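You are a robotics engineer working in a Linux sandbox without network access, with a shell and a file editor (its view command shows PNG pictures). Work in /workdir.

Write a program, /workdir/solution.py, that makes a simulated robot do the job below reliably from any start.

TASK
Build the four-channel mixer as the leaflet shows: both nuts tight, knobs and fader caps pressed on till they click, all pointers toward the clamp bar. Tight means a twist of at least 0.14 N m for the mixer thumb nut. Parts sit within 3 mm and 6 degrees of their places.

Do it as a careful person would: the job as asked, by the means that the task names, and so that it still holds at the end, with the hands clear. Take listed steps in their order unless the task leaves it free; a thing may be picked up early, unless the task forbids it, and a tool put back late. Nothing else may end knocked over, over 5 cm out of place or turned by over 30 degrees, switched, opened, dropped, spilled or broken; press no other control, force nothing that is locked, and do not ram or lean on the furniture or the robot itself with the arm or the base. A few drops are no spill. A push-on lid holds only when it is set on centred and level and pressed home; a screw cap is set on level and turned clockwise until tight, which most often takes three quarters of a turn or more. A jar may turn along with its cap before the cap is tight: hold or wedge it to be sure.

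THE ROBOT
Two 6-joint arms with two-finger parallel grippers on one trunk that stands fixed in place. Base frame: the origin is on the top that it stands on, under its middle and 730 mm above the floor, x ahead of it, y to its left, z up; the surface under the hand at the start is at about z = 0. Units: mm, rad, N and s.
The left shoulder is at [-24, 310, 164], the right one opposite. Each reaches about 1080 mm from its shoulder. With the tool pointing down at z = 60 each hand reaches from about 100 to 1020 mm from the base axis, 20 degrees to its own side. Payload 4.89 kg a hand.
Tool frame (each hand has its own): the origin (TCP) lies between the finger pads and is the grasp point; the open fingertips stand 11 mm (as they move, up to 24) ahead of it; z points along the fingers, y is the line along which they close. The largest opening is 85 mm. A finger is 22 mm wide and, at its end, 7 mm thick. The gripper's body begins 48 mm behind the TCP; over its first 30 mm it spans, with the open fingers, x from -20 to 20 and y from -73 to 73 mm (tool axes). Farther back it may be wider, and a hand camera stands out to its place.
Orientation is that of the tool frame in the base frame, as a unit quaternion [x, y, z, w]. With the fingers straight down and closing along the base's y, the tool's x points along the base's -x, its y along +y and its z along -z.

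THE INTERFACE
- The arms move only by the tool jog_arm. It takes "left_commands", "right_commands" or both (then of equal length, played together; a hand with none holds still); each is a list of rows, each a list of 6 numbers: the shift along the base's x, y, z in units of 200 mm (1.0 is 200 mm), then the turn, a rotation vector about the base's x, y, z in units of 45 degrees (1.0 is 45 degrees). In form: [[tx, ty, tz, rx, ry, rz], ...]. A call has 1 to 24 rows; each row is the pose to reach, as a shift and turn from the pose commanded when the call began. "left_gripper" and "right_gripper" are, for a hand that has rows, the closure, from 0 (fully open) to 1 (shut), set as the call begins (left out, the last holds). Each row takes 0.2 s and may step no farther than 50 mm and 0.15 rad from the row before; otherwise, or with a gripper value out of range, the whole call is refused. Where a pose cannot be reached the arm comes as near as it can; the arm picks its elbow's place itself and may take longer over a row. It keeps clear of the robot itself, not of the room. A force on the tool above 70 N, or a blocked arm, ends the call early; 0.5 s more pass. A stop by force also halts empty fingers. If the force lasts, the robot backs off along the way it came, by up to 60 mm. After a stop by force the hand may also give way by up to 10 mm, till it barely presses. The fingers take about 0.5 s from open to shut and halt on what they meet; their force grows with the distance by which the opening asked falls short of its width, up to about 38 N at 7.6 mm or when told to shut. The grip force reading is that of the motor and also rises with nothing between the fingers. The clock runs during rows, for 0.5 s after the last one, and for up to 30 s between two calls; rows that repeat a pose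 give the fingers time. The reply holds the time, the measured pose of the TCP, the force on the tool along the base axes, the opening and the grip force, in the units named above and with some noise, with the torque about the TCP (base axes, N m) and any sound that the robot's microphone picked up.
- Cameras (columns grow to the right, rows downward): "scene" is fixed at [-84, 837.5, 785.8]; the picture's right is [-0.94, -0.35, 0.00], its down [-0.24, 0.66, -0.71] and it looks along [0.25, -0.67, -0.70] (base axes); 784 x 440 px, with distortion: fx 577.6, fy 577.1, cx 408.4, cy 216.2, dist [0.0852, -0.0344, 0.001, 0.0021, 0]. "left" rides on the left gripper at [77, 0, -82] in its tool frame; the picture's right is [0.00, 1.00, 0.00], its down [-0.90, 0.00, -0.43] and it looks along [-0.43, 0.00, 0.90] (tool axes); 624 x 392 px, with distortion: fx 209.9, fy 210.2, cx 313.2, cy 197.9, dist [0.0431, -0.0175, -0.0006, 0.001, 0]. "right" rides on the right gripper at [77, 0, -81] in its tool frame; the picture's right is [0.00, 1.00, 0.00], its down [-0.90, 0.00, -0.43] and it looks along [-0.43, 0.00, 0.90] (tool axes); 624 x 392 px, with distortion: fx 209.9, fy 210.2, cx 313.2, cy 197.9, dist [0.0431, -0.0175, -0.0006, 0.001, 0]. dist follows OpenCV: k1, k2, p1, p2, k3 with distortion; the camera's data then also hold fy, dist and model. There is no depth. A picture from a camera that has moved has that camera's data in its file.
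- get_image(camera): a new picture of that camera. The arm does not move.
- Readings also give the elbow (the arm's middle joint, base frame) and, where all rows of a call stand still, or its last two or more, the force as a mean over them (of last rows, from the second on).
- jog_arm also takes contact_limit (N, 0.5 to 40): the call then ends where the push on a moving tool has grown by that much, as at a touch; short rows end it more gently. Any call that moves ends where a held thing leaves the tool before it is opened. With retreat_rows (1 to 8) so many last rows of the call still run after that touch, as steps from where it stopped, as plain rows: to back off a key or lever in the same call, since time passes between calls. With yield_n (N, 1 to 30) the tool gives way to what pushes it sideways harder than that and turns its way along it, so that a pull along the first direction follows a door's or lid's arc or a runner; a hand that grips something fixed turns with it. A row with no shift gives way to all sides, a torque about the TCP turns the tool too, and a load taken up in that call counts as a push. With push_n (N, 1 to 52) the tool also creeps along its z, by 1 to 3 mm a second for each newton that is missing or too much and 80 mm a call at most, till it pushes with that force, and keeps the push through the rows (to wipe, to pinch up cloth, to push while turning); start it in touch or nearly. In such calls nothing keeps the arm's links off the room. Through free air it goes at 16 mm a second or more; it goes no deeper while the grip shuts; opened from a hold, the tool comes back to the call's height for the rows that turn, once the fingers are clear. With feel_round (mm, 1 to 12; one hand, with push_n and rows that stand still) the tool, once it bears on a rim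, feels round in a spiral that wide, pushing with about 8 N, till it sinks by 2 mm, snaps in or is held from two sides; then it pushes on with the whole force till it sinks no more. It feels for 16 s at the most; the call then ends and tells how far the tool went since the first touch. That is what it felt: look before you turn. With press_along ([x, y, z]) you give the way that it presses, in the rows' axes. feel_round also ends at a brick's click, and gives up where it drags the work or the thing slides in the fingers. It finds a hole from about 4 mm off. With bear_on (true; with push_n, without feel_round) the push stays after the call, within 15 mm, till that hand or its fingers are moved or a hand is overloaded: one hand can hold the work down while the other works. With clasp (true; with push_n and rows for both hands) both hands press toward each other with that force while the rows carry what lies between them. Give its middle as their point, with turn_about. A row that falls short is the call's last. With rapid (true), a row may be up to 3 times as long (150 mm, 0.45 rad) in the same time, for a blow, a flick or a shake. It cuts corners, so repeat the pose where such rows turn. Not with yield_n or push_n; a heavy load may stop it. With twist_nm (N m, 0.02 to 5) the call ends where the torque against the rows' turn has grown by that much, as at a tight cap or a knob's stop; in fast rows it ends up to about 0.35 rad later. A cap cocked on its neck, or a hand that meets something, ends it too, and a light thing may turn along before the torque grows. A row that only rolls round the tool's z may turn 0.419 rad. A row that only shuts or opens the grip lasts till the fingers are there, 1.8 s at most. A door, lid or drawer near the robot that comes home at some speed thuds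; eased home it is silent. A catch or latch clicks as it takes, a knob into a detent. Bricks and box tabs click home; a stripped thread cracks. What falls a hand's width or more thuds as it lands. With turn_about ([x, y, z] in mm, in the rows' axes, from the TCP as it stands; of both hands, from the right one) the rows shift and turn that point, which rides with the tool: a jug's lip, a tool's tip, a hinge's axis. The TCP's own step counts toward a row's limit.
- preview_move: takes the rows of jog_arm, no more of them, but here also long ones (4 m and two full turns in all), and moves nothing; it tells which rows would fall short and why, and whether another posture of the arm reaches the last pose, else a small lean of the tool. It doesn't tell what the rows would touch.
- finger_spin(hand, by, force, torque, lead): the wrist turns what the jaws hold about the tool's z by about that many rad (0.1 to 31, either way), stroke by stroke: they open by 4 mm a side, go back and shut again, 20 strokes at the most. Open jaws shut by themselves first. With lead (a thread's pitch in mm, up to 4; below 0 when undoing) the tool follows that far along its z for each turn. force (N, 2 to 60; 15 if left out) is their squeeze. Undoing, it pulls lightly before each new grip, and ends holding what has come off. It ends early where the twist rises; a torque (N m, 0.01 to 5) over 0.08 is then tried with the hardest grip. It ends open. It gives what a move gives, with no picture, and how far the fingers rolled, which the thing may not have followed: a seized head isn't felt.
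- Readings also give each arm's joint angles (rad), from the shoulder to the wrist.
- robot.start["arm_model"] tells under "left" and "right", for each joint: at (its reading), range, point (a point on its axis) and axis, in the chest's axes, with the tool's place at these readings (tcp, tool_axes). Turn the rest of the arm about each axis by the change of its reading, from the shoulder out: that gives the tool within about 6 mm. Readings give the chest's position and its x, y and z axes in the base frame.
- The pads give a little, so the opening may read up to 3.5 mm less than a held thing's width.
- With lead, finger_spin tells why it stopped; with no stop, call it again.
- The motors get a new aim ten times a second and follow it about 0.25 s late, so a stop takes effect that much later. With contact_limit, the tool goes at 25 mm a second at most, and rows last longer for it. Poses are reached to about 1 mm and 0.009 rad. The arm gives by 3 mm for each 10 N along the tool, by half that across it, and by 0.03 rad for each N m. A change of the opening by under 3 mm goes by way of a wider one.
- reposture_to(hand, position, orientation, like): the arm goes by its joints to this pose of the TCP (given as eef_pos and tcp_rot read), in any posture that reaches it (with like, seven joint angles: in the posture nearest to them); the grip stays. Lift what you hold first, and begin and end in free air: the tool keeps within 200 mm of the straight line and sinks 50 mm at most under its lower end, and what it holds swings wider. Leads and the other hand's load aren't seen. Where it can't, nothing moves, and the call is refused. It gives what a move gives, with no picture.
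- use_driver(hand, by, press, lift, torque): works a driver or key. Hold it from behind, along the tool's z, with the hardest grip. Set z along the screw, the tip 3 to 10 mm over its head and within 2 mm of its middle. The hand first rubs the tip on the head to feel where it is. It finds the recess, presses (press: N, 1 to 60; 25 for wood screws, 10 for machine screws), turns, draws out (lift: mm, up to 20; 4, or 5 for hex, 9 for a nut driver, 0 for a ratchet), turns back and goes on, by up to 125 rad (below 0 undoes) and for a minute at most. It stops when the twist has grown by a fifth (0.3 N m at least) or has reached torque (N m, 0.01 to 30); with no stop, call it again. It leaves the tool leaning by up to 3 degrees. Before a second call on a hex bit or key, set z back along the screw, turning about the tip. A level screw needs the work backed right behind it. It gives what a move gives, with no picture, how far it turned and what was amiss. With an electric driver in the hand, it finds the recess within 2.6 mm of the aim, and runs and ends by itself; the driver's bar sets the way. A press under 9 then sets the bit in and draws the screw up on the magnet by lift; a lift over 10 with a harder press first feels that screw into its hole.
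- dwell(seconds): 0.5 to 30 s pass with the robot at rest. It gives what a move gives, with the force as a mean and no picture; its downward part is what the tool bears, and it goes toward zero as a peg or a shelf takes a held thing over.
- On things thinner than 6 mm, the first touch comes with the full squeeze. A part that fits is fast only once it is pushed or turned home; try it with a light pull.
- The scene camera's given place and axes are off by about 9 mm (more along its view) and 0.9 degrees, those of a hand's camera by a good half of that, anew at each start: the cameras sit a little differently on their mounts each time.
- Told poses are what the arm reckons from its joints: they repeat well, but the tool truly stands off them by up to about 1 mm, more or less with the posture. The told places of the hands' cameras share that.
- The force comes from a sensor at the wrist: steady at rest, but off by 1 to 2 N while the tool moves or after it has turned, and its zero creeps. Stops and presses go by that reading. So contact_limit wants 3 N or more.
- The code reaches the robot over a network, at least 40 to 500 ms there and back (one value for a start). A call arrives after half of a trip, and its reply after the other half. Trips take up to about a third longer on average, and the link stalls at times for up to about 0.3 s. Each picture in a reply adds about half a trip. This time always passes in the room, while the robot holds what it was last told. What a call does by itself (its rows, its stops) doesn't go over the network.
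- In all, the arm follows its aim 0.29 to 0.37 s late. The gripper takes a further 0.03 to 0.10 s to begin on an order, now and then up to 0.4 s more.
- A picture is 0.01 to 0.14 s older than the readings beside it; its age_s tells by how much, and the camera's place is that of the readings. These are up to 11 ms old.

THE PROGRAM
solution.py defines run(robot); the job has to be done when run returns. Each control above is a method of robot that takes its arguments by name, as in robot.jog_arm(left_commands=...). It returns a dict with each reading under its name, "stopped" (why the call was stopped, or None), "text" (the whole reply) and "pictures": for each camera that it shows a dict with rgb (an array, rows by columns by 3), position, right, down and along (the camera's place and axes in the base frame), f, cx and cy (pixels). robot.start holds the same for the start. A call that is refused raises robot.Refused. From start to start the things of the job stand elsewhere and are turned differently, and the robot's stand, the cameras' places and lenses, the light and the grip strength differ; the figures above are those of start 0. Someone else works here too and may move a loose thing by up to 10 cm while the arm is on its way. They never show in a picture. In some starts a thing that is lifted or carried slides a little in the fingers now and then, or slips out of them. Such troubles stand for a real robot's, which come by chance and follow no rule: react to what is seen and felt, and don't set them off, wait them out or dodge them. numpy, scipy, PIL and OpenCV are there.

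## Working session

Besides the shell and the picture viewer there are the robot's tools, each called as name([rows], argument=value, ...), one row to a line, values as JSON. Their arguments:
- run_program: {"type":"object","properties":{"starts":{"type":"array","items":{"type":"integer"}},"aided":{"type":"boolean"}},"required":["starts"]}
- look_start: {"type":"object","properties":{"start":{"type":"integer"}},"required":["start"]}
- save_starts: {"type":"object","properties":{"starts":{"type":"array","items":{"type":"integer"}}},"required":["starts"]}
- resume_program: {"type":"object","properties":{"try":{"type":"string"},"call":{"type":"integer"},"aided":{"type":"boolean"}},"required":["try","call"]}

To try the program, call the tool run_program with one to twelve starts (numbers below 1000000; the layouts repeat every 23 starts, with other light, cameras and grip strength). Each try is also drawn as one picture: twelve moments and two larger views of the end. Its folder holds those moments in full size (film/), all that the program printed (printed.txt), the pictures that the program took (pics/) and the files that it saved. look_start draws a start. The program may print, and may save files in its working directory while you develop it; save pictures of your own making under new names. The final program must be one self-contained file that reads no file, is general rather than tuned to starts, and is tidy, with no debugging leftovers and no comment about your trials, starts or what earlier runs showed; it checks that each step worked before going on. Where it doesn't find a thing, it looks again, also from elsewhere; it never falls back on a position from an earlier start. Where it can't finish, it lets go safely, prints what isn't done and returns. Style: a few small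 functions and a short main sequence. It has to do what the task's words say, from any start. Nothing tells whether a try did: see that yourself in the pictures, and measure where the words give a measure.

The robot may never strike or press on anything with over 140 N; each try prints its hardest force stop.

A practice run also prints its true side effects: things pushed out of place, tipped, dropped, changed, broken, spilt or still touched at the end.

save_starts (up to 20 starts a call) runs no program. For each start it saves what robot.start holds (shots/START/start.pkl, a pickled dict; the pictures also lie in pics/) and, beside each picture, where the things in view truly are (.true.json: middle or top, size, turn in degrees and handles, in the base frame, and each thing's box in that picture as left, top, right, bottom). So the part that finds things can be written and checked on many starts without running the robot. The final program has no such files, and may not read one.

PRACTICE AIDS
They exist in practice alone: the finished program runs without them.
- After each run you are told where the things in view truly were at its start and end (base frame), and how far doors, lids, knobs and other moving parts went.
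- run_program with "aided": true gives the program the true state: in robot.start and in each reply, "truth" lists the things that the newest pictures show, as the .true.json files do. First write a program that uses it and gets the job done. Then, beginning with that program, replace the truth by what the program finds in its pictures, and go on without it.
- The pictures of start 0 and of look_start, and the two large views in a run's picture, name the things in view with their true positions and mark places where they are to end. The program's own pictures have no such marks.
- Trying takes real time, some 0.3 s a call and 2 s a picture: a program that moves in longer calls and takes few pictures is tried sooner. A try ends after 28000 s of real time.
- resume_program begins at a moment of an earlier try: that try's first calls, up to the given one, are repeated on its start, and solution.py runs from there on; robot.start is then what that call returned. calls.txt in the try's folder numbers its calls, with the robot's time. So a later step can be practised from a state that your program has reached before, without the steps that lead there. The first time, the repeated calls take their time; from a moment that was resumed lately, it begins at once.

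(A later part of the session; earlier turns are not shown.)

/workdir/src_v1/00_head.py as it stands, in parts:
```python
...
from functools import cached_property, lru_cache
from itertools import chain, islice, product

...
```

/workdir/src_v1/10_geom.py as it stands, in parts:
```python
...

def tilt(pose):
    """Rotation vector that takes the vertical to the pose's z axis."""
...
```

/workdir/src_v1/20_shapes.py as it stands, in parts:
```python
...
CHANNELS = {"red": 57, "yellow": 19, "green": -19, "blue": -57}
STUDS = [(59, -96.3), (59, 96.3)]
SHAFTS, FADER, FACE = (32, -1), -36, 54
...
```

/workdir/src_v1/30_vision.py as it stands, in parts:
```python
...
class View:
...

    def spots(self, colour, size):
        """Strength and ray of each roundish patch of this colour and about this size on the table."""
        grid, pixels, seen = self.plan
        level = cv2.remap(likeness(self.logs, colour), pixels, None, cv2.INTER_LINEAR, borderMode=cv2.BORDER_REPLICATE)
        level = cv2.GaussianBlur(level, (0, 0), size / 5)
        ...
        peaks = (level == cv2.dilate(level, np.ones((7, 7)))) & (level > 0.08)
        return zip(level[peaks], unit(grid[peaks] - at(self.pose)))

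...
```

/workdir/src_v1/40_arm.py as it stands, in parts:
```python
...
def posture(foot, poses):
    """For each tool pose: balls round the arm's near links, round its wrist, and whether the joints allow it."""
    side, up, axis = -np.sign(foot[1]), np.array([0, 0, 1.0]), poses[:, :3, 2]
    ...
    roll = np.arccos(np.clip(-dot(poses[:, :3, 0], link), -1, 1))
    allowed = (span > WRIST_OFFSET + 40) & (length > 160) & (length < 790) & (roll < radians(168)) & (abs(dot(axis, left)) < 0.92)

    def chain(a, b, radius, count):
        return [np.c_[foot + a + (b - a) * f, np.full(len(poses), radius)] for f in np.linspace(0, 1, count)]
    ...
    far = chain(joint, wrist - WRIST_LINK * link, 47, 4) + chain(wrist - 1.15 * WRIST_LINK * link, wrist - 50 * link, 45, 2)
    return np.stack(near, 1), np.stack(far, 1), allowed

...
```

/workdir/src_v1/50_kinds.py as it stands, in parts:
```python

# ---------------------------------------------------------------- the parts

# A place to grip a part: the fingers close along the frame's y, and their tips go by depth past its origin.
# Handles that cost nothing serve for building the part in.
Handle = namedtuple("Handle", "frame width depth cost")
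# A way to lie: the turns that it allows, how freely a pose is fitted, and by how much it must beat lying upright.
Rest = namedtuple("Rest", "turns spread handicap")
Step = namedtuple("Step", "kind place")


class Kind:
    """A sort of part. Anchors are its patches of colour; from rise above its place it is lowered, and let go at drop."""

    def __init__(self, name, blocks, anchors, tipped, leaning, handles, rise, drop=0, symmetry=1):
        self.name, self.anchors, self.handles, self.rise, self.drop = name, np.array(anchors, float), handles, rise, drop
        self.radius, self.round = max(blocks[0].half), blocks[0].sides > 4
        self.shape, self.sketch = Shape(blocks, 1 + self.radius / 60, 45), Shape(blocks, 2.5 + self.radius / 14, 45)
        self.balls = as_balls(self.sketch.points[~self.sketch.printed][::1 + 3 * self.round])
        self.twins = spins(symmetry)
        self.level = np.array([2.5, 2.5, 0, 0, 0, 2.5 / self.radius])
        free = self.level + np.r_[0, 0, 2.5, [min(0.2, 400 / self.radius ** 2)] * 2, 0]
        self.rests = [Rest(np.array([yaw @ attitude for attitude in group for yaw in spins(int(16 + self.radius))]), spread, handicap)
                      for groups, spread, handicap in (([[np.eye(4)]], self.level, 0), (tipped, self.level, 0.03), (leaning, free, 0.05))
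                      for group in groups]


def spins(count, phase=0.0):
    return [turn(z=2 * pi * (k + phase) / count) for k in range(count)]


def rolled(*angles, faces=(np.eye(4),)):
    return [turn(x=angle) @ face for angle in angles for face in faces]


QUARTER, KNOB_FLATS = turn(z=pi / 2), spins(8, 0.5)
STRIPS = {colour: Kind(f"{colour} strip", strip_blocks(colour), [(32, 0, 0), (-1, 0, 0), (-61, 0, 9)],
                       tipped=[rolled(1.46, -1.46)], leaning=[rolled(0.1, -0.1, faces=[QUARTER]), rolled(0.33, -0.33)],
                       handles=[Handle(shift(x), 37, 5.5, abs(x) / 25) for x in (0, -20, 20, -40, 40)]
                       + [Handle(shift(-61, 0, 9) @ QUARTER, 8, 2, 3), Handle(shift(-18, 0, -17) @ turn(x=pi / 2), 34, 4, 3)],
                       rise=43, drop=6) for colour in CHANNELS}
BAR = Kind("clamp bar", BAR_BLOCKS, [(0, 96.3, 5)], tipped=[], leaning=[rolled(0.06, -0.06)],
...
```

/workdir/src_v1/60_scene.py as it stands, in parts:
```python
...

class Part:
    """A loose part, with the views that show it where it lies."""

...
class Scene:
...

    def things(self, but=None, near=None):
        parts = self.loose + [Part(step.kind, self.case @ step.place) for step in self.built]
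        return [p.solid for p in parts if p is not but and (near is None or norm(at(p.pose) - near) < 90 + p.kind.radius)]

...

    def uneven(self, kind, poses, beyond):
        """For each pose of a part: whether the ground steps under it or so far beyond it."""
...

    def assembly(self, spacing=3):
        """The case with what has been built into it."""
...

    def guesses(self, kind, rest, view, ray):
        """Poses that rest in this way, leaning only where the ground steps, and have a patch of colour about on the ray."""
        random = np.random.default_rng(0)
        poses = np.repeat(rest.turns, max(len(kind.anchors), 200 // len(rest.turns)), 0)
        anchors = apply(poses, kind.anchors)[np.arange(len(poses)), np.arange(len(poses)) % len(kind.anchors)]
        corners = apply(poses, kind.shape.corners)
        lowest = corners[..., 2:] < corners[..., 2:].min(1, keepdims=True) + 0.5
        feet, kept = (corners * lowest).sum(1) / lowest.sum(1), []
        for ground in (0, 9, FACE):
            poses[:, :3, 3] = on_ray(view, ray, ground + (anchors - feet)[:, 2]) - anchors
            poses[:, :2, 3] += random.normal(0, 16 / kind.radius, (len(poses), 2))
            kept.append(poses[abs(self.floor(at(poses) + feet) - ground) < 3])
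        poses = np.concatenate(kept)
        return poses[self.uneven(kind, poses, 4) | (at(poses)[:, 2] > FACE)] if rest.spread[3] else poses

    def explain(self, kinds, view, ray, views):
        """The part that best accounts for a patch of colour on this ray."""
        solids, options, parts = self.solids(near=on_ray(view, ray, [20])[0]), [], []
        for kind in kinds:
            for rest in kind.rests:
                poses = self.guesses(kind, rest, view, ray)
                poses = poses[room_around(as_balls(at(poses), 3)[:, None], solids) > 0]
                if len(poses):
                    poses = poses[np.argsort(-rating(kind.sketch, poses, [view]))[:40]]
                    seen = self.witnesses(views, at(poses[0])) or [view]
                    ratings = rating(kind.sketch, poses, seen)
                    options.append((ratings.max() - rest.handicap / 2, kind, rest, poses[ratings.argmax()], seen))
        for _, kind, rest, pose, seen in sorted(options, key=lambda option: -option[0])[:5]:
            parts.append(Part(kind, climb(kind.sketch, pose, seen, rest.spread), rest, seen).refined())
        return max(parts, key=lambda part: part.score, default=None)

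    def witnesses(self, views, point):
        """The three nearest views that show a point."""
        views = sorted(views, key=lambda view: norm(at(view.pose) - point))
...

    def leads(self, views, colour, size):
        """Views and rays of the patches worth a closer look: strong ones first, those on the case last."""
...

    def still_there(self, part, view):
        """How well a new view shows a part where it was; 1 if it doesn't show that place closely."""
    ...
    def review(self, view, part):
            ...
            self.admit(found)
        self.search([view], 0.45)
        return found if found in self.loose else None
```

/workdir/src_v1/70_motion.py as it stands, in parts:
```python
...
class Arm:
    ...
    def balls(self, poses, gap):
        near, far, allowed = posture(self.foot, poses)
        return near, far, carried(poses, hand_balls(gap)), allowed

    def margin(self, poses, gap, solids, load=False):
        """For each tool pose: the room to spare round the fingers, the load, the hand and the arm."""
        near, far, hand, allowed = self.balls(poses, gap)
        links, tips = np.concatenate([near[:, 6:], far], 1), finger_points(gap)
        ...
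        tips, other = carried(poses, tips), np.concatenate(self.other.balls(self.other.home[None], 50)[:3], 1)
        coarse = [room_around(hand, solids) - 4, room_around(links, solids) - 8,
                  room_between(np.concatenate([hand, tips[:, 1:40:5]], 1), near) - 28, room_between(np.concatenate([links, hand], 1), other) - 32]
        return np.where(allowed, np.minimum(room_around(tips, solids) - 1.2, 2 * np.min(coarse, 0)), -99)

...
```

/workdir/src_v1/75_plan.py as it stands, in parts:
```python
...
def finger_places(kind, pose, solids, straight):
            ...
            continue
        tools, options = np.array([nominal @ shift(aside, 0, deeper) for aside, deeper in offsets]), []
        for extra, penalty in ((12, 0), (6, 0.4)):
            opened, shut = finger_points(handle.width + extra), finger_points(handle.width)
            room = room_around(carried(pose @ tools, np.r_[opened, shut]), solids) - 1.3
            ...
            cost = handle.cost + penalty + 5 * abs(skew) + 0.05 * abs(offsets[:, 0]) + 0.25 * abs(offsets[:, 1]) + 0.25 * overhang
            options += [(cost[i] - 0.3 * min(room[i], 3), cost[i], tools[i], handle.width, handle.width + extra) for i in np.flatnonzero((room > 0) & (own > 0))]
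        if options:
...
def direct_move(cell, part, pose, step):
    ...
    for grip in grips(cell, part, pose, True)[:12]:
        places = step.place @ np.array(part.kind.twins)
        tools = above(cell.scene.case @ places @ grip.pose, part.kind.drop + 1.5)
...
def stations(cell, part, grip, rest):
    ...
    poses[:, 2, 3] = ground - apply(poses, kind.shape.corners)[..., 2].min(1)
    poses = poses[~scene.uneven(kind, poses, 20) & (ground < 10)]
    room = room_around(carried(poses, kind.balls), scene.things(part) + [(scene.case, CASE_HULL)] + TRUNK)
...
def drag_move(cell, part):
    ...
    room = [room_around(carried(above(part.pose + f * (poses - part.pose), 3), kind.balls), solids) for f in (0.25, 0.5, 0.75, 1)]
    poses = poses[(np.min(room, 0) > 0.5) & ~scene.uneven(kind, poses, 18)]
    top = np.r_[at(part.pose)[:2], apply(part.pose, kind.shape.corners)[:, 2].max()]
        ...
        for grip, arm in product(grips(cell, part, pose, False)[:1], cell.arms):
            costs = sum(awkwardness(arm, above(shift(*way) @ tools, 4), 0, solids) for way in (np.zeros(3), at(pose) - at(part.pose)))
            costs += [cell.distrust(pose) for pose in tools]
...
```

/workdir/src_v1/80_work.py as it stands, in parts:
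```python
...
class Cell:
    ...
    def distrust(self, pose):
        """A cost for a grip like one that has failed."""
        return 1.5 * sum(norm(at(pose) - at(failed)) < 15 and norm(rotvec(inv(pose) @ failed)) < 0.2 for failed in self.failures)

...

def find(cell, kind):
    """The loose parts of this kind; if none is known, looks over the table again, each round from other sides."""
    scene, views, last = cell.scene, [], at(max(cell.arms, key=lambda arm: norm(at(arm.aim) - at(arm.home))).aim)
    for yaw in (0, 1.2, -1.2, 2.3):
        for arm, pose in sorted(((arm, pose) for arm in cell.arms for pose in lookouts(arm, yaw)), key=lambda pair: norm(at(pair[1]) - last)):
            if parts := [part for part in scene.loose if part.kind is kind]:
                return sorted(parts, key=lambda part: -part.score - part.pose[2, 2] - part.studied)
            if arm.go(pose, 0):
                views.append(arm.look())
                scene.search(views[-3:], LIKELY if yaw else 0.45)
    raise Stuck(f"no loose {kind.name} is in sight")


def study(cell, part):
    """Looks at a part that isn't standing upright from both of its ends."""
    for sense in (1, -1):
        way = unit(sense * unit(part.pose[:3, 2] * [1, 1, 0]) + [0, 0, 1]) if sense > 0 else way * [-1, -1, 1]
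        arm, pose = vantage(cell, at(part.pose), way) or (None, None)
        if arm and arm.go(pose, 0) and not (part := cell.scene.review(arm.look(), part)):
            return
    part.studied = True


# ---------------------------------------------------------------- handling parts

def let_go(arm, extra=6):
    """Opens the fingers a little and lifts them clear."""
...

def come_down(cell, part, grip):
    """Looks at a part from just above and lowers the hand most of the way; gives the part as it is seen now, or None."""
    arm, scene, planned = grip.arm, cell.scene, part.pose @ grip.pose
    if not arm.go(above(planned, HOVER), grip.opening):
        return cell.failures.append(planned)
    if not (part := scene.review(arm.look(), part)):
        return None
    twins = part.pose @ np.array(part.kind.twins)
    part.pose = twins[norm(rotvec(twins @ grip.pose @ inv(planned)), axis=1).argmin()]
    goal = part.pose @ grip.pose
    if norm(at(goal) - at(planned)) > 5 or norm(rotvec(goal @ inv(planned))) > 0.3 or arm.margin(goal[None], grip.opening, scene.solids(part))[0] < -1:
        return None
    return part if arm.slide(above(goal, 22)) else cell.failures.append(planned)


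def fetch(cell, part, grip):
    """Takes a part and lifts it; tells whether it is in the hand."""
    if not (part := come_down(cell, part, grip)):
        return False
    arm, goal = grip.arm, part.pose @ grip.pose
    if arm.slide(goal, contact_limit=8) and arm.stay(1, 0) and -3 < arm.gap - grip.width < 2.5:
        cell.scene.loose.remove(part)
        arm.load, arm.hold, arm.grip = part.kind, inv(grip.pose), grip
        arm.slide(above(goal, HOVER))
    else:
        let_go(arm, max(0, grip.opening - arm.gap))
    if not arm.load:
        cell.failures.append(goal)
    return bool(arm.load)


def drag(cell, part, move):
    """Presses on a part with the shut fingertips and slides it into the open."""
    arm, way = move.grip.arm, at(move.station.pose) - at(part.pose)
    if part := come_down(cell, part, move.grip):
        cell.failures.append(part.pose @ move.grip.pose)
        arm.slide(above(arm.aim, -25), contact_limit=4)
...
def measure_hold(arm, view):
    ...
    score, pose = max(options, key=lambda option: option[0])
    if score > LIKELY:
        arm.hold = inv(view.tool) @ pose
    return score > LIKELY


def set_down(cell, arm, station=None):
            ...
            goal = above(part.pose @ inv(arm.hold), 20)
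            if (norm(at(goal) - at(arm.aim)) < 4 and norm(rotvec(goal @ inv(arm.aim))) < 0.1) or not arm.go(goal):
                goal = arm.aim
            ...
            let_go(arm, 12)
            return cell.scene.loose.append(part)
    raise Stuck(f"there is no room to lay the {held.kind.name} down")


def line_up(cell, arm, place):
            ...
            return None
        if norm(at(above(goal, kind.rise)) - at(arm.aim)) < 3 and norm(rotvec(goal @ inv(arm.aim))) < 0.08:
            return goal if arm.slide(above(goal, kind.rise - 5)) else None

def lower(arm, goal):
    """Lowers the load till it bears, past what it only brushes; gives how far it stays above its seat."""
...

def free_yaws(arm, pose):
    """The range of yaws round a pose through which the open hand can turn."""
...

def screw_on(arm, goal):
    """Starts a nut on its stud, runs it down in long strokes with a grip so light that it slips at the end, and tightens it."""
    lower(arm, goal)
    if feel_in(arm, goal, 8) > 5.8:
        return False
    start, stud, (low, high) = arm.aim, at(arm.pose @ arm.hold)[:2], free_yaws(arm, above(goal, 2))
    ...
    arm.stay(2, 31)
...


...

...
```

```bash
cd /workdir; python - <<'E'
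exec(open('tools/ed.py').read())
sub('00_head.py','from itertools import chain, islice, product','from itertools import chain, islice, permutations, product')
sub('20_shapes.py','STUDS = [(59, -96.3), (59, 96.3)]','STUDS = [(60, -96.5), (60, 96.5)]')
# vision: spots by colour
sub('30_vision.py','''    def spots(self, colour, size):
        """Strength and ray of each roundish patch of this colour and about this size on the table."""
        grid, pixels, seen = self.plan
''','''    @lru_cache(16)
    def spots(self, colour):
        """Strength and ray of each roundish patch of this colour that has about the size of a knob, or if dark of a hole."""
        (grid, pixels, seen), size = self.plan, 6 if colour == "dark" else 16
''')
sub('30_vision.py','return zip(level[peaks], unit(grid[peaks] - at(self.pose)))','return list(zip(level[peaks], unit(grid[peaks] - at(self.pose))))')
# soft joint limits
sub('40_arm.py','''round its wrist, and whether the joints allow it."""''','''round its wrist, and about how many mm the joints have to spare."""''')
sub('40_arm.py','''    allowed = (span > WRIST_OFFSET + 40) & (length > 160) & (length < 790) & (roll < radians(168)) & (abs(dot(axis, left)) < 0.92)
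''','''    spare = np.min([span - WRIST_OFFSET - 40, length - 160, 790 - length, 200 * (radians(169) - roll), 300 * (0.92 - abs(dot(axis, left)))], 0)
''')
sub('40_arm.py','''    def chain(a, b, radius, count):''','''    def beads(a, b, radius, count):''')
s=open('src/40_arm.py').read().replace('chain(','beads(').replace('np.stack(far, 1), allowed','np.stack(far, 1), spare');open('src/40_arm.py','w').write(s)
sub('70_motion.py','''        near, far, allowed = posture(self.foot, poses)
        return near, far, carried(poses, hand_balls(gap)), allowed''','''        near, far, spare = posture(self.foot, poses)
        return near, far, carried(poses, hand_balls(gap)), spare''')
sub('70_motion.py','near, far, hand, allowed = self.balls','near, far, hand, spare = self.balls')
sub('70_motion.py','coarse = [room_around(hand','coarse = [spare, room_around(hand')
sub('70_motion.py','return np.where(allowed, np.minimum(room_around(tips, solids) - 1.2, 2 * np.min(coarse, 0)), -99)','return np.minimum(room_around(tips, solids) - 1.2, 2 * np.min(coarse, 0))')

open('src/50_kinds.py','w').write('''

# ---------------------------------------------------------------- the parts

# A place to grip a part: the fingers close along the frame's y, and their tips go by depth past its origin, or up to spare less.
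# Handles that cost nothing serve for building the part in.
Handle = namedtuple("Handle", "frame width depth spare cost")
# A way to lie: the turns that it allows, how freely a pose is fitted, and by how much it must beat lying upright.
Rest = namedtuple("Rest", "turns spread handicap")
Step = namedtuple("Step", "kind place")


class Kind:
    """A sort of part. Anchors are its patches of colour; from rise above its place it is lowered, and let go at drop."""

    def __init__(self, name, blocks, colour, anchors, tipped, leaning, handles, rise, drop=0, symmetry=1):
        self.name, self.colour, self.anchors, self.handles, self.rise, self.drop = name, colour, np.array(anchors, float), handles, rise, drop
        self.radius, self.round, self.long = max(blocks[0].half), blocks[0].sides > 4, max(blocks[0].half) > 20
        self.shape, self.sketch = Shape(blocks, 1 + self.radius / 60, 45), Shape(blocks, 2.5 + self.radius / 14, 45)
        self.balls = as_balls(self.sketch.points[~self.sketch.printed][::1 + 3 * self.round])
        self.twins = np.array(spins(symmetry))
        self.level = np.array([2.5, 2.5, 0, 0, 0, 2.5 / self.radius])
        free = self.level + np.r_[0, 0, 2.5, [min(0.2, 400 / self.radius ** 2)] * 2, 0]
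        self.rests = [Rest(np.array([yaw @ attitude for attitude in group for yaw in spins(int(16 + self.radius))]), spread, handicap)
                      for groups, spread, handicap in (([[np.eye(4)]], self.level, 0), (tipped, self.level, 0.03), (leaning, free, 0.05))
                      for group in groups] + [Rest(np.empty((0, 4, 4)), free, 0.1)] * int(self.long)  # a long part may lie anyhow


def spins(count, phase=0.0):
    return [turn(z=2 * pi * (k + phase) / count) for k in range(count)]


def rolled(*angles, faces=(np.eye(4),)):
    return [turn(x=angle) @ face for angle in angles for face in faces]


QUARTER, ENDWAYS, KNOB_FLATS = turn(z=pi / 2), turn(x=pi / 2), spins(8, 0.5)
STRIPS = {colour: Kind(f"{colour} strip", strip_blocks(colour), colour, [(32, 0, 0), (-1, 0, 0), (-61, 0, 9)],
                       tipped=[rolled(1.46, -1.46)], leaning=[rolled(0.1, -0.1, faces=[QUARTER]), rolled(0.33, -0.33)],
                       handles=[Handle(shift(x), 37, 5.5, 1.5, abs(x) / 25) for x in (0, -20, 20, -40, 40)]
                       + [Handle(shift(-61, 0, 9) @ QUARTER, 8, 2, 4.5, 3), Handle(shift(-18, 0, -17) @ ENDWAYS, 34, 4, 4.5, 3)],
                       rise=43, drop=6) for colour in CHANNELS}
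BAR = Kind("clamp bar", BAR_BLOCKS, "dark", [(0, y, 5) for _, y in STUDS], tipped=[], leaning=[rolled(0.06, -0.06)],
           handles=[Handle(shift(y=y) @ QUARTER, 16, 2.5, 3, abs(y) / 25) for y in (0, -25, 25, -50, 50)], rise=28, symmetry=2)
NUT = Kind("thumb nut", NUT_BLOCKS, "yellow", [(0, 0, 2)],
           tipped=[rolled(pi / 2, faces=spins(12)[:6]), rolled(pi)], leaning=[rolled(0.3), rolled(0.8)],
           handles=[Handle(flat, 21.3, 3, 4.5, 0) for flat in spins(12)[:6]] + [Handle(ENDWAYS, 14, 4, 4.5, 1)], rise=19, symmetry=36)
KNOBS = {colour: Kind(f"{colour} knob", knob_blocks(colour), colour, [(0, 0, 0)],
                      tipped=[rolled(pi / 2, faces=KNOB_FLATS), rolled(pi)], leaning=[rolled(0.6, faces=KNOB_FLATS)],
                      handles=[Handle(flat, 15.2, 2, 4.5, 0) for flat in KNOB_FLATS[:4]] + [Handle(KNOB_FLATS[0] @ ENDWAYS, 17, 3, 4.5, 1)],
                      rise=20) for colour in CHANNELS}
CAP = Kind("fader cap", CAP_BLOCKS, "white", [(0, 0, 7), (0, 6, 0), (0, -6, 0)],
           tipped=[rolled(pi / 2, -pi / 2), rolled(pi / 2, faces=[QUARTER]), rolled(pi)], leaning=[rolled(0.6) + rolled(0.45, faces=[QUARTER])],
           handles=[Handle(np.eye(4), 12, 2, 4.5, 0), Handle(QUARTER, 20, 2, 3, 0.3), Handle(ENDWAYS, 14, 2, 3, 1)], rise=19, symmetry=2)

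# The leaflet's steps, with each part's place in the case's frame.
STEPS = ([Step(STRIPS[colour], shift(0, y)) for colour, y in CHANNELS.items()] + [Step(BAR, shift(STUDS[0][0], 0, 5))]
         + [Step(NUT, shift(x, y, 17)) for x, y in STUDS]
         + [Step(KNOBS[colour], shift(x, y, 9)) for colour, y in CHANNELS.items() for x in SHAFTS]
         + [Step(CAP, shift(FADER, y, 8)) for y in CHANNELS.values()])
''')

between('60_scene.py','    def uneven(self','    def assembly','''    def ground(self, kind, poses, beyond):
        """For each pose of a part: the heights of the floor so far beyond its corners."""
        return self.floor(apply(poses, kind.shape.corners + beyond * unit(kind.shape.corners)))

''')
sub('60_scene.py','''    def things(self, but=None, near=None):
        parts = self.loose + [Part(step.kind, self.case @ step.place) for step in self.built]
        return [p.solid for p in parts if p is not but and''','''    def mounted(self):
        return [Part(step.kind, self.case @ step.place) for step in self.built]

    def things(self, but=None, near=None):
        return [p.solid for p in self.loose + self.mounted() if p is not but and''')
between('60_scene.py','    def guesses(self','    def witnesses','''    def guesses(self, kind, rest, view, ray):
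        """Poses that rest in this way, leaning only where the ground steps up, and have a patch of colour about on the ray."""
        random = np.random.default_rng(0)
        poses = np.repeat(rest.turns, max(len(kind.anchors), 200 // len(rest.turns)), 0)
        anchors = apply(poses, kind.anchors)[np.arange(len(poses)), np.arange(len(poses)) % len(kind.anchors)]
        corners = apply(poses, kind.shape.corners)
        lowest = corners[..., 2:] < corners[..., 2:].min(1, keepdims=True) + 0.5
        feet, kept = (corners * lowest).sum(1) / lowest.sum(1), []
        for height in (0, 9, FACE):
            poses[:, :3, 3] = on_ray(view, ray, height + (anchors - feet)[:, 2]) - anchors
            poses[:, :2, 3] += random.normal(0, 16 / kind.radius, (len(poses), 2))
            borne = self.ground(kind, poses, 4).max(1) > height + 1 if rest.spread[3] and height < FACE else True
            kept.append(poses[borne & (abs(self.floor(at(poses) + feet) - height) < 3)])
        poses = np.concatenate(kept)
        return poses[room_around(as_balls(at(poses), 3)[:, None], self.solids(near=on_ray(view, ray, [20])[0])) > 0]

    def explain(self, kinds, view, ray, views):
        """The part that best accounts for a patch of colour on this ray, or None."""
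        options, parts = [], []
        for kind in kinds:
            for rest in kind.rests:
                poses = self.guesses(kind, rest, view, ray) if len(rest.turns) else spans(kind, view, ray)
                if len(poses):
                    poses = poses[np.argsort(-rating(kind.sketch, poses, [view]))[:40]]
                    seen = self.witnesses(views, at(poses[0])) or [view]
                    ratings = rating(kind.sketch, poses, seen)
                    options.append((ratings.max() - rest.handicap / 2, kind, rest, poses[ratings.argmax()], seen))
        for promise, kind, rest, pose, seen in sorted(options, key=lambda option: -option[0])[:5]:
            if parts or promise > 0.11:
                parts.append(Part(kind, climb(kind.sketch, pose, seen, rest.spread), rest, seen).refined())
        return max(parts, key=lambda part: part.score, default=None)

''')
sub('60_scene.py','''class Part:
''','''def spans(kind, view, ray):
    """Poses of a long part, lying anyhow, that have one patch of colour on this ray and another on a second patch."""
    eye, firsts, poses = at(view.pose), on_ray(view, ray, np.arange(8, 110, 7)), [np.empty((0, 4, 4))]
    others = sorted((spot for spot in view.spots(kind.colour) if 0.04 < norm(spot[1] - ray) < kind.radius / 90), key=lambda spot: -spot[0])
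    for (a, b), (_, other), first, sign in product(permutations(kind.anchors, 2), others[:5], firsts, (1, -1)):
        nearest = eye + dot(first - eye, other) * other
        if (square := dot(b - a, b - a) - dot(nearest - first, nearest - first)) > -4 * norm(b - a):
            way = unit(nearest + sign * np.sqrt(max(square, 0)) * other - first)
            if abs(way[2]) < 0.75:
                along = turn(*unit(np.cross(b - a, way)) * np.arccos(dot(unit(b - a), way))) @ shift(*-a)
                poses.append([shift(*first) @ turn(*way * angle) @ along for angle in np.arange(24) * pi / 12])
    poses = np.concatenate(poses)
    return poses[(dot(eye - at(poses), poses[:, :3, 2]) > 0) & (apply(poses, kind.shape.corners)[..., 2] > -6).all(1)]


class Part:
''')
between('60_scene.py','    def leads(self','    def still_there','''    def leads(self, views, colour):
        """Views and rays of the patches worth a closer look: strong ones first, those on the case or on other parts last."""
        found, busy = [], [(self.case, CASE_HULL[:1])] + self.things()
        for view in views:
            for strength, ray in view.spots(colour):
                low = on_ray(view, ray, [20])
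                if self.floor(low)[0] > -10 and not hidden(self.fixtures()[:-1], at(view.pose), low)[0]:
                    found.append((strength - 9 * meets(view, ray, busy), view, ray))
        return [lead[1:] for lead in sorted(found, key=lambda lead: -lead[0])]

    def search(self, views, earlier=(), enough=LIKELY):
        """Looks in these views for the parts whose places aren't known; earlier views help to tell how they lie."""
        for colour in ("blue", "green", "red", "yellow", "dark", "white"):
            doubtful = []
            for view, ray in self.leads(views, colour)[:150] if any(kind.colour == colour for kind in self.missing()) else []:
                known = self.loose + [part for part in self.mounted() if not part.kind.long] + [part for part in doubtful if part.score > 0.45]
                if not meets(view, ray, [part.solid for part in known if part.kind.colour == colour]):
                    if part := self.explain([kind for kind in self.missing() if kind.colour == colour], view, ray, [*views, *earlier]):
                        (self.admit if part.score > SURE else doubtful.append)(part)
            for part in sorted(doubtful, key=lambda part: -part.score):
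                if part.score > enough + 0.1 * (at(part.pose)[2] > FACE):
                    self.admit(part)

''')
sub('60_scene.py','''def spans(kind''','''def meets(view, ray, solids):
    return room_around(as_balls(on_ray(view, ray, np.arange(0, 110, 3)), 3)[None], solids)[0] < 0


def spans(kind''')
sub('60_scene.py','self.search([view], 0.45)','self.search([view], enough=0.45)')
sub('75_plan.py','''        tools, options = np.array([nominal @ shift(aside, 0, deeper) for aside, deeper in offsets]), []
''','''        tools, options = np.array([nominal @ shift(aside, 0, deeper) for aside, deeper in offsets]), []
        firm = offsets[:, 1] >= 6 * abs(skew) - handle.spare
''')
sub('75_plan.py','np.flatnonzero((room > 0) & (own > 0))','np.flatnonzero(firm & (room > 0) & (own > 0))')
sub('75_plan.py','step.place @ np.array(part.kind.twins)','step.place @ part.kind.twins')
sub('75_plan.py','poses = poses[~scene.uneven(kind, poses, 20) & (ground < 10)]','poses = poses[(np.ptp(scene.ground(kind, poses, 20), axis=1) < 1) & (ground < 10)]')
sub('75_plan.py','& ~scene.uneven(kind, poses, 18)]','& (np.ptp(scene.ground(kind, poses, 18), axis=1) < 1)]')
sub('75_plan.py','above(shift(*way) @ tools, 4)','above(shift(*way) @ tools, 1)')

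between('80_work.py','def find(cell','# ---------------------------------------------------------------- handling','''def find(cell, kind):
    """The loose parts of this kind, those on the case first. Looks for missing ones, from ever other sides while none is known."""
    scene, views, last = cell.scene, [], max(cell.arms, key=lambda arm: norm(at(arm.aim) - at(arm.home)))
    here = at(last.aim)
    for yaw in (0, 1.2, -1.2, 2.3):
        stops = [(last, tool(*here[:2], 170, last.coordinates(last.aim)[3] * (not yaw) + yaw))]
        for arm, pose in stops + sorted(((arm, pose) for arm in cell.arms for pose in lookouts(arm, yaw)), key=lambda stop: norm(at(stop[1]) - here)):
            if kind in scene.missing() and arm.go(pose, 0):
                views.append(arm.look())
                scene.search(views[-1:], views[:-1], 0.4 if yaw else 0.48)
        if parts := [part for part in scene.loose if part.kind is kind]:
            return sorted(parts, key=lambda part: -part.score - part.pose[2, 2] - part.studied - 9 * (at(part.pose)[2] > FACE))
    raise Stuck(f"no loose {kind.name} is in sight")


def study(cell, part):
    """Looks at a part that isn't standing upright from the side that it leans to and from the opposite one."""
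    leaning = unit(part.pose[:3, 2] * [1, 1, 0])
    for sense in (1, -1):
        arm, pose = vantage(cell, at(part.pose), unit(sense * leaning + [0, 0, 1])) or (None, None)
        if arm and arm.go(pose, 0) and not (part := cell.scene.review(arm.look(), part)):
            return
    part.studied = True


''')
between('80_work.py','def come_down(cell','def drag(cell','''def come_down(cell, part, grip):
    """Looks at a part from just above and lowers the hand most of the way; gives the part as it is seen now, or None."""
    arm, scene, planned = grip.arm, cell.scene, part.pose @ grip.pose
    if arm.go(above(planned, HOVER), grip.opening):
        if not (part := scene.review(arm.look(), part)):
            return None
        twins = part.pose @ part.kind.twins
        part.pose = twins[norm(rotvec(twins @ grip.pose @ inv(planned)), axis=1).argmin()]
        goal = part.pose @ grip.pose
        if not close(goal, planned, 5, 0.3):
            return None
        if arm.margin(goal[None], grip.opening, scene.solids(part))[0] > -1.2 and arm.slide(above(goal, 22)):
            return part
    cell.failures.append(planned)
    return None


def fetch(cell, part, grip):
    """Takes a part and lifts it, off the case gently; tells whether it is in the hand."""
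    if not (part := come_down(cell, part, grip)):
        return False
    arm, goal = grip.arm, part.pose @ grip.pose
    gently = {"contact_limit": 4 + part.kind.radius / 8} if cell.scene.floor(at(part.pose)[None])[0] > 10 else {}
    if arm.slide(goal, contact_limit=8) and arm.stay(1, 0) and -3 < arm.gap - grip.width < 2.5:
        arm.load, arm.hold, arm.grip = part.kind, inv(grip.pose), grip
        if arm.slide(above(goal, HOVER), **gently) and arm.load:
            cell.scene.loose.remove(part)
            return True
    arm.load = None
    cell.failures.append(goal)
    arm.stay(2, grip.opening)
    arm.slide(above(goal, HOVER))
    return False


''')
sub('10_geom.py','''def tilt(pose):''','''def close(a, b, length, angle):
    return norm(at(a) - at(b)) < length and norm(rotvec(a @ inv(b))) < angle


def tilt(pose):''')
sub('80_work.py','return 1.5 * sum(norm(at(pose) - at(failed)) < 15 and norm(rotvec(inv(pose) @ failed)) < 0.2 for failed in self.failures)','return 1.5 * sum(close(pose, failed, 15, 0.2) for failed in self.failures)')
sub('80_work.py','if (norm(at(goal) - at(arm.aim)) < 4 and norm(rotvec(goal @ inv(arm.aim))) < 0.1) or not','if close(goal, arm.aim, 4, 0.1) or not')
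sub('80_work.py','if norm(at(above(goal, kind.rise)) - at(arm.aim)) < 3 and norm(rotvec(goal @ inv(arm.aim))) < 0.08:','if close(above(goal, kind.rise), arm.aim, 3, 0.08):')
sub('80_work.py','''            return cell.scene.loose.append(part)
''','''            cell.scene.loose.append(part)
            return
''')
sub('80_work.py','''    if score > LIKELY:
        arm.hold = inv(view.tool) @ pose
    return score > LIKELY
''','''    if score < LIKELY:
        return False
    arm.hold = inv(view.tool) @ pose
    askew = np.arctan2(arm.hold[1, 1], arm.hold[1, 0]) % (pi / 4) - pi / 8
    if kind in KNOBS.values() and abs(askew) < 0.17:  # two of a knob's eight flats lie against the pads
        arm.hold = arm.hold @ turn(z=askew)
    return True
''')
between('80_work.py','def lower(arm, goal):','def free_yaws','''def height(arm, goal):
    return at(arm.pose)[2] - at(goal)[2]


def lower(arm, goal, slack):
    """Lowers the load till it bears, and if need be eases or feels it in; tells whether it is within slack of its seat."""
    arm.aim, arm.clicked = arm.pose, False
    arm.play([above(goal, height(arm, goal) - 2), above(goal, -1)], contact_limit=4)
    for feeling in ({}, {"feel_round": 3}):
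        if arm.load and not arm.clicked and height(arm, goal) > slack:
            arm.stay(5, push_n=9, **feeling)
    return arm.clicked or (arm.load and height(arm, goal) < slack)


def lay_in(arm, goal):
    return lower(arm, goal, arm.load.drop + 2.5)


def press_on(arm, goal):
    """Presses the load on till it clicks; if it slides in the fingers instead, presses on its top with their shut tips."""
    if lower(arm, goal, 5) and not arm.clicked:
        arm.stay(4, push_n=20)
        if not arm.clicked:
            let_go(arm)
            arm.slide(above(goal, 22), 0)
            arm.slide(goal, contact_limit=4)
            arm.stay(5, push_n=30)
    return arm.clicked


''')
between('80_work.py','def screw_on(arm, goal):','def withdraw','''def screw_on(arm, goal):
    """Starts a nut on its stud, runs it down in long strokes with a grip so light that it slips at the end, and tightens it."""
    lower(arm, goal, 0)
    if not arm.load or height(arm, goal) > 5.8:
        return False
    start, stud, (low, high) = arm.aim, at(arm.pose @ arm.hold)[:2], free_yaws(arm, above(goal, 2))
    turned = np.clip(arm.coordinates(start)[3] - low, 0, 2.5)
    arm.play([shift(*stud) @ turn(z=-angle) @ shift(*-stud) @ start for angle in np.arange(0, turned + 0.01, 0.14)], push_n=5)
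    arm.load, seat = None, at(goal @ arm.hold @ arm.grip.pose)[2]
    arm.stay(2, 31)
    arm.aim, level = arm.pose, seat + 3
    for _ in range(int(np.ceil((THREAD - turned) / (high - low)))):
        back = [tool(*stud, level, angle) for angle in np.linspace(arm.coordinates(arm.aim)[3], high, 15)]
        sunk = max(level - PITCH * (high - low) / (2 * pi), seat - 1)
        forth, level = [tool(*stud, *point) for point in np.linspace((level, high), (sunk, low), 15)], sunk
        if not arm.play([arm.aim] + back, 31) or not arm.play(forth[:1] + forth, 19):
            break
        if arm.gap < 20.3:
            return False
    for _ in range(12):
        arm.read(arm.robot.finger_spin(hand=arm.side, by=4, force=35, torque=0.24, lead=PITCH))
        arm.aim = arm.pose
        if "rose to the torque" in arm.text:
            return True
    return False


def sits_right(scene, step, view):
    """Whether a view shows the part all the way down in its place and pointing the right way."""
    place, kind = scene.case @ step.place, step.kind
    views = [view.among([(scene.case, CASE_FRAME[:3])] + scene.things(near=at(place)))]
    spread = np.array([0.3, 0.3, 2, 0, 0, kind.level[5] * (kind is not NUT)])
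    pose = fit(kind.shape, climb(kind.sketch, place, views, spread), views, spread)
    pose[2, 3] = max(pose[2, 3], place[2, 3])
    return agreement(kind.shape, pose, views)[0] > LIKELY and close(pose, place, 3, radians(6))


def build_in(cell, step, move):
    """Puts the load in its place and lets go; tells whether it has clicked, come tight or, if it only lies there, is seen to."""
    arm, scene, kind = move.grip.arm, cell.scene, step.kind
    seat = screw_on if kind is NUT else lay_in if kind.long else press_on
    for _ in range(3):
        if (goal := line_up(cell, arm, move.place)) is None:
            return False
        seated = seat(arm, goal)
        if seated or not arm.load:
            let_go(arm)
            view = arm.look()
            scene.follow_case(view, [(scene.case @ step.place, kind.shape.solids)])
            if kind.long:
                return sits_right(scene, step, view)
            if seated and not sits_right(scene, step, view):
                print(f"A {kind.name} is fast, but doesn't look right.")
            return seated
        arm.slide(above(goal, kind.rise))
    return False


def do_step(cell, step):
    """Brings one part to its place, by way of free spots if it lies badly."""
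    for _ in range(16):
        parts = find(cell, step.kind)
        if parts[0].pose[2, 2] < 0.98 and not parts[0].studied:
            study(cell, parts[0])
            continue
        part, move = next(((part, move) for part in parts if (move := plan(cell, part, step))), (None, None))
        if not move:
            raise Stuck(f"no hand can get at the {step.kind.name}")
        if not move.grip.width:
            drag(cell, part, move)
        elif fetch(cell, part, move.grip) and not move.station and build_in(cell, step, move):
            cell.scene.built.append(step)
            return
        if move.grip.arm.load:
            set_down(cell, move.grip.arm, move.station)
    raise Stuck(f"the {step.kind.name} won't go to its place")


''')
sub('80_work.py','''    pose[2, 3] = max(pose[2, 3], place[2, 3])
    return agreement(kind.shape, pose, views)[0] > LIKELY and close(pose, place, 3, radians(6))''','''    sunk = max(0, at(place)[2] - at(pose)[2])
    return agreement(kind.shape, pose, views)[0] > LIKELY and close(above(pose, sunk), place, 3, radians(6))''')
E
sed -i 's/Scene.search=search/Scene.search=search/; s/def search(sc,views,enough=0)/def search(sc,views,*a,**k)/' tools/fake.py
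(timeout 560 python tools/inv.py 0 1 2 3 4 5 6 7 8 9 10 11 > /tmp/o1 2>&1 & timeout 560 python tools/inv.py 12 13 14 15 16 17 18 19 20 21 22 > /tmp/o2 2>&1; wait; cat /tmp/o1 /tmp/o2)
```

```text
0 t 4 78 [ 0.9 -0.5] 0.16  
1 t 4 37 [-0.  -0.2] 0.08  
2 t 4 34 [0.5 0.5] 0.16  
3 t 4 35 [-0.4 -0.7] 0.07  
4 t 3 53 [-0.4 -0.2] -0.03  
5 t 2 70 [-0.1 -0.8] 0.03  
6 t 3 103 [-0.9 -0.1] 0.12 ['thumb nut'] 
    ? clamp bar 0.53 [ 245. -186.  142.]
    ? fader cap 0.43 [  67. -256.    7.]
7 t 2 18 [-0.1 -0.2] 0.03  
8 t 4 37 [0.2 0.8] 0.06  
    green knob 0.40 [ 0.4  0.2 -0.5  1.3  0.   0. ]
    ? fader cap 0.44 [329. 381.   6.]
9 t 2 37 [1.  0.5] -0.02  
12 t 4 44 [-0.8 -0.5] 0.08  
13 t 4 40 [-0.4  1.1] 0.05  
14 t 4 45 [0.7 0.7] 0.04  
15 t 4 18 [-0.7  0.4] -0.06  
16 t 3 20 [-0.7 -0.6] 0.14  
17 t 4 78 [ 0.3 -0.2] 0.13  
    thumb nut 0.41 [ 0.1 -0.2 -0.2  0.  90.  90. ]
18 t 4 21 [0.7 0.4] 0.12  
19 t 3 34 [-0.1 -0.4] 0.04  
20 t 4 21 [-0.5  0.2] 0.01  
21 t 4 47 [1.  0.5] -0.16  
22 t 4 46 [-1.   0.5] 0.02  
```

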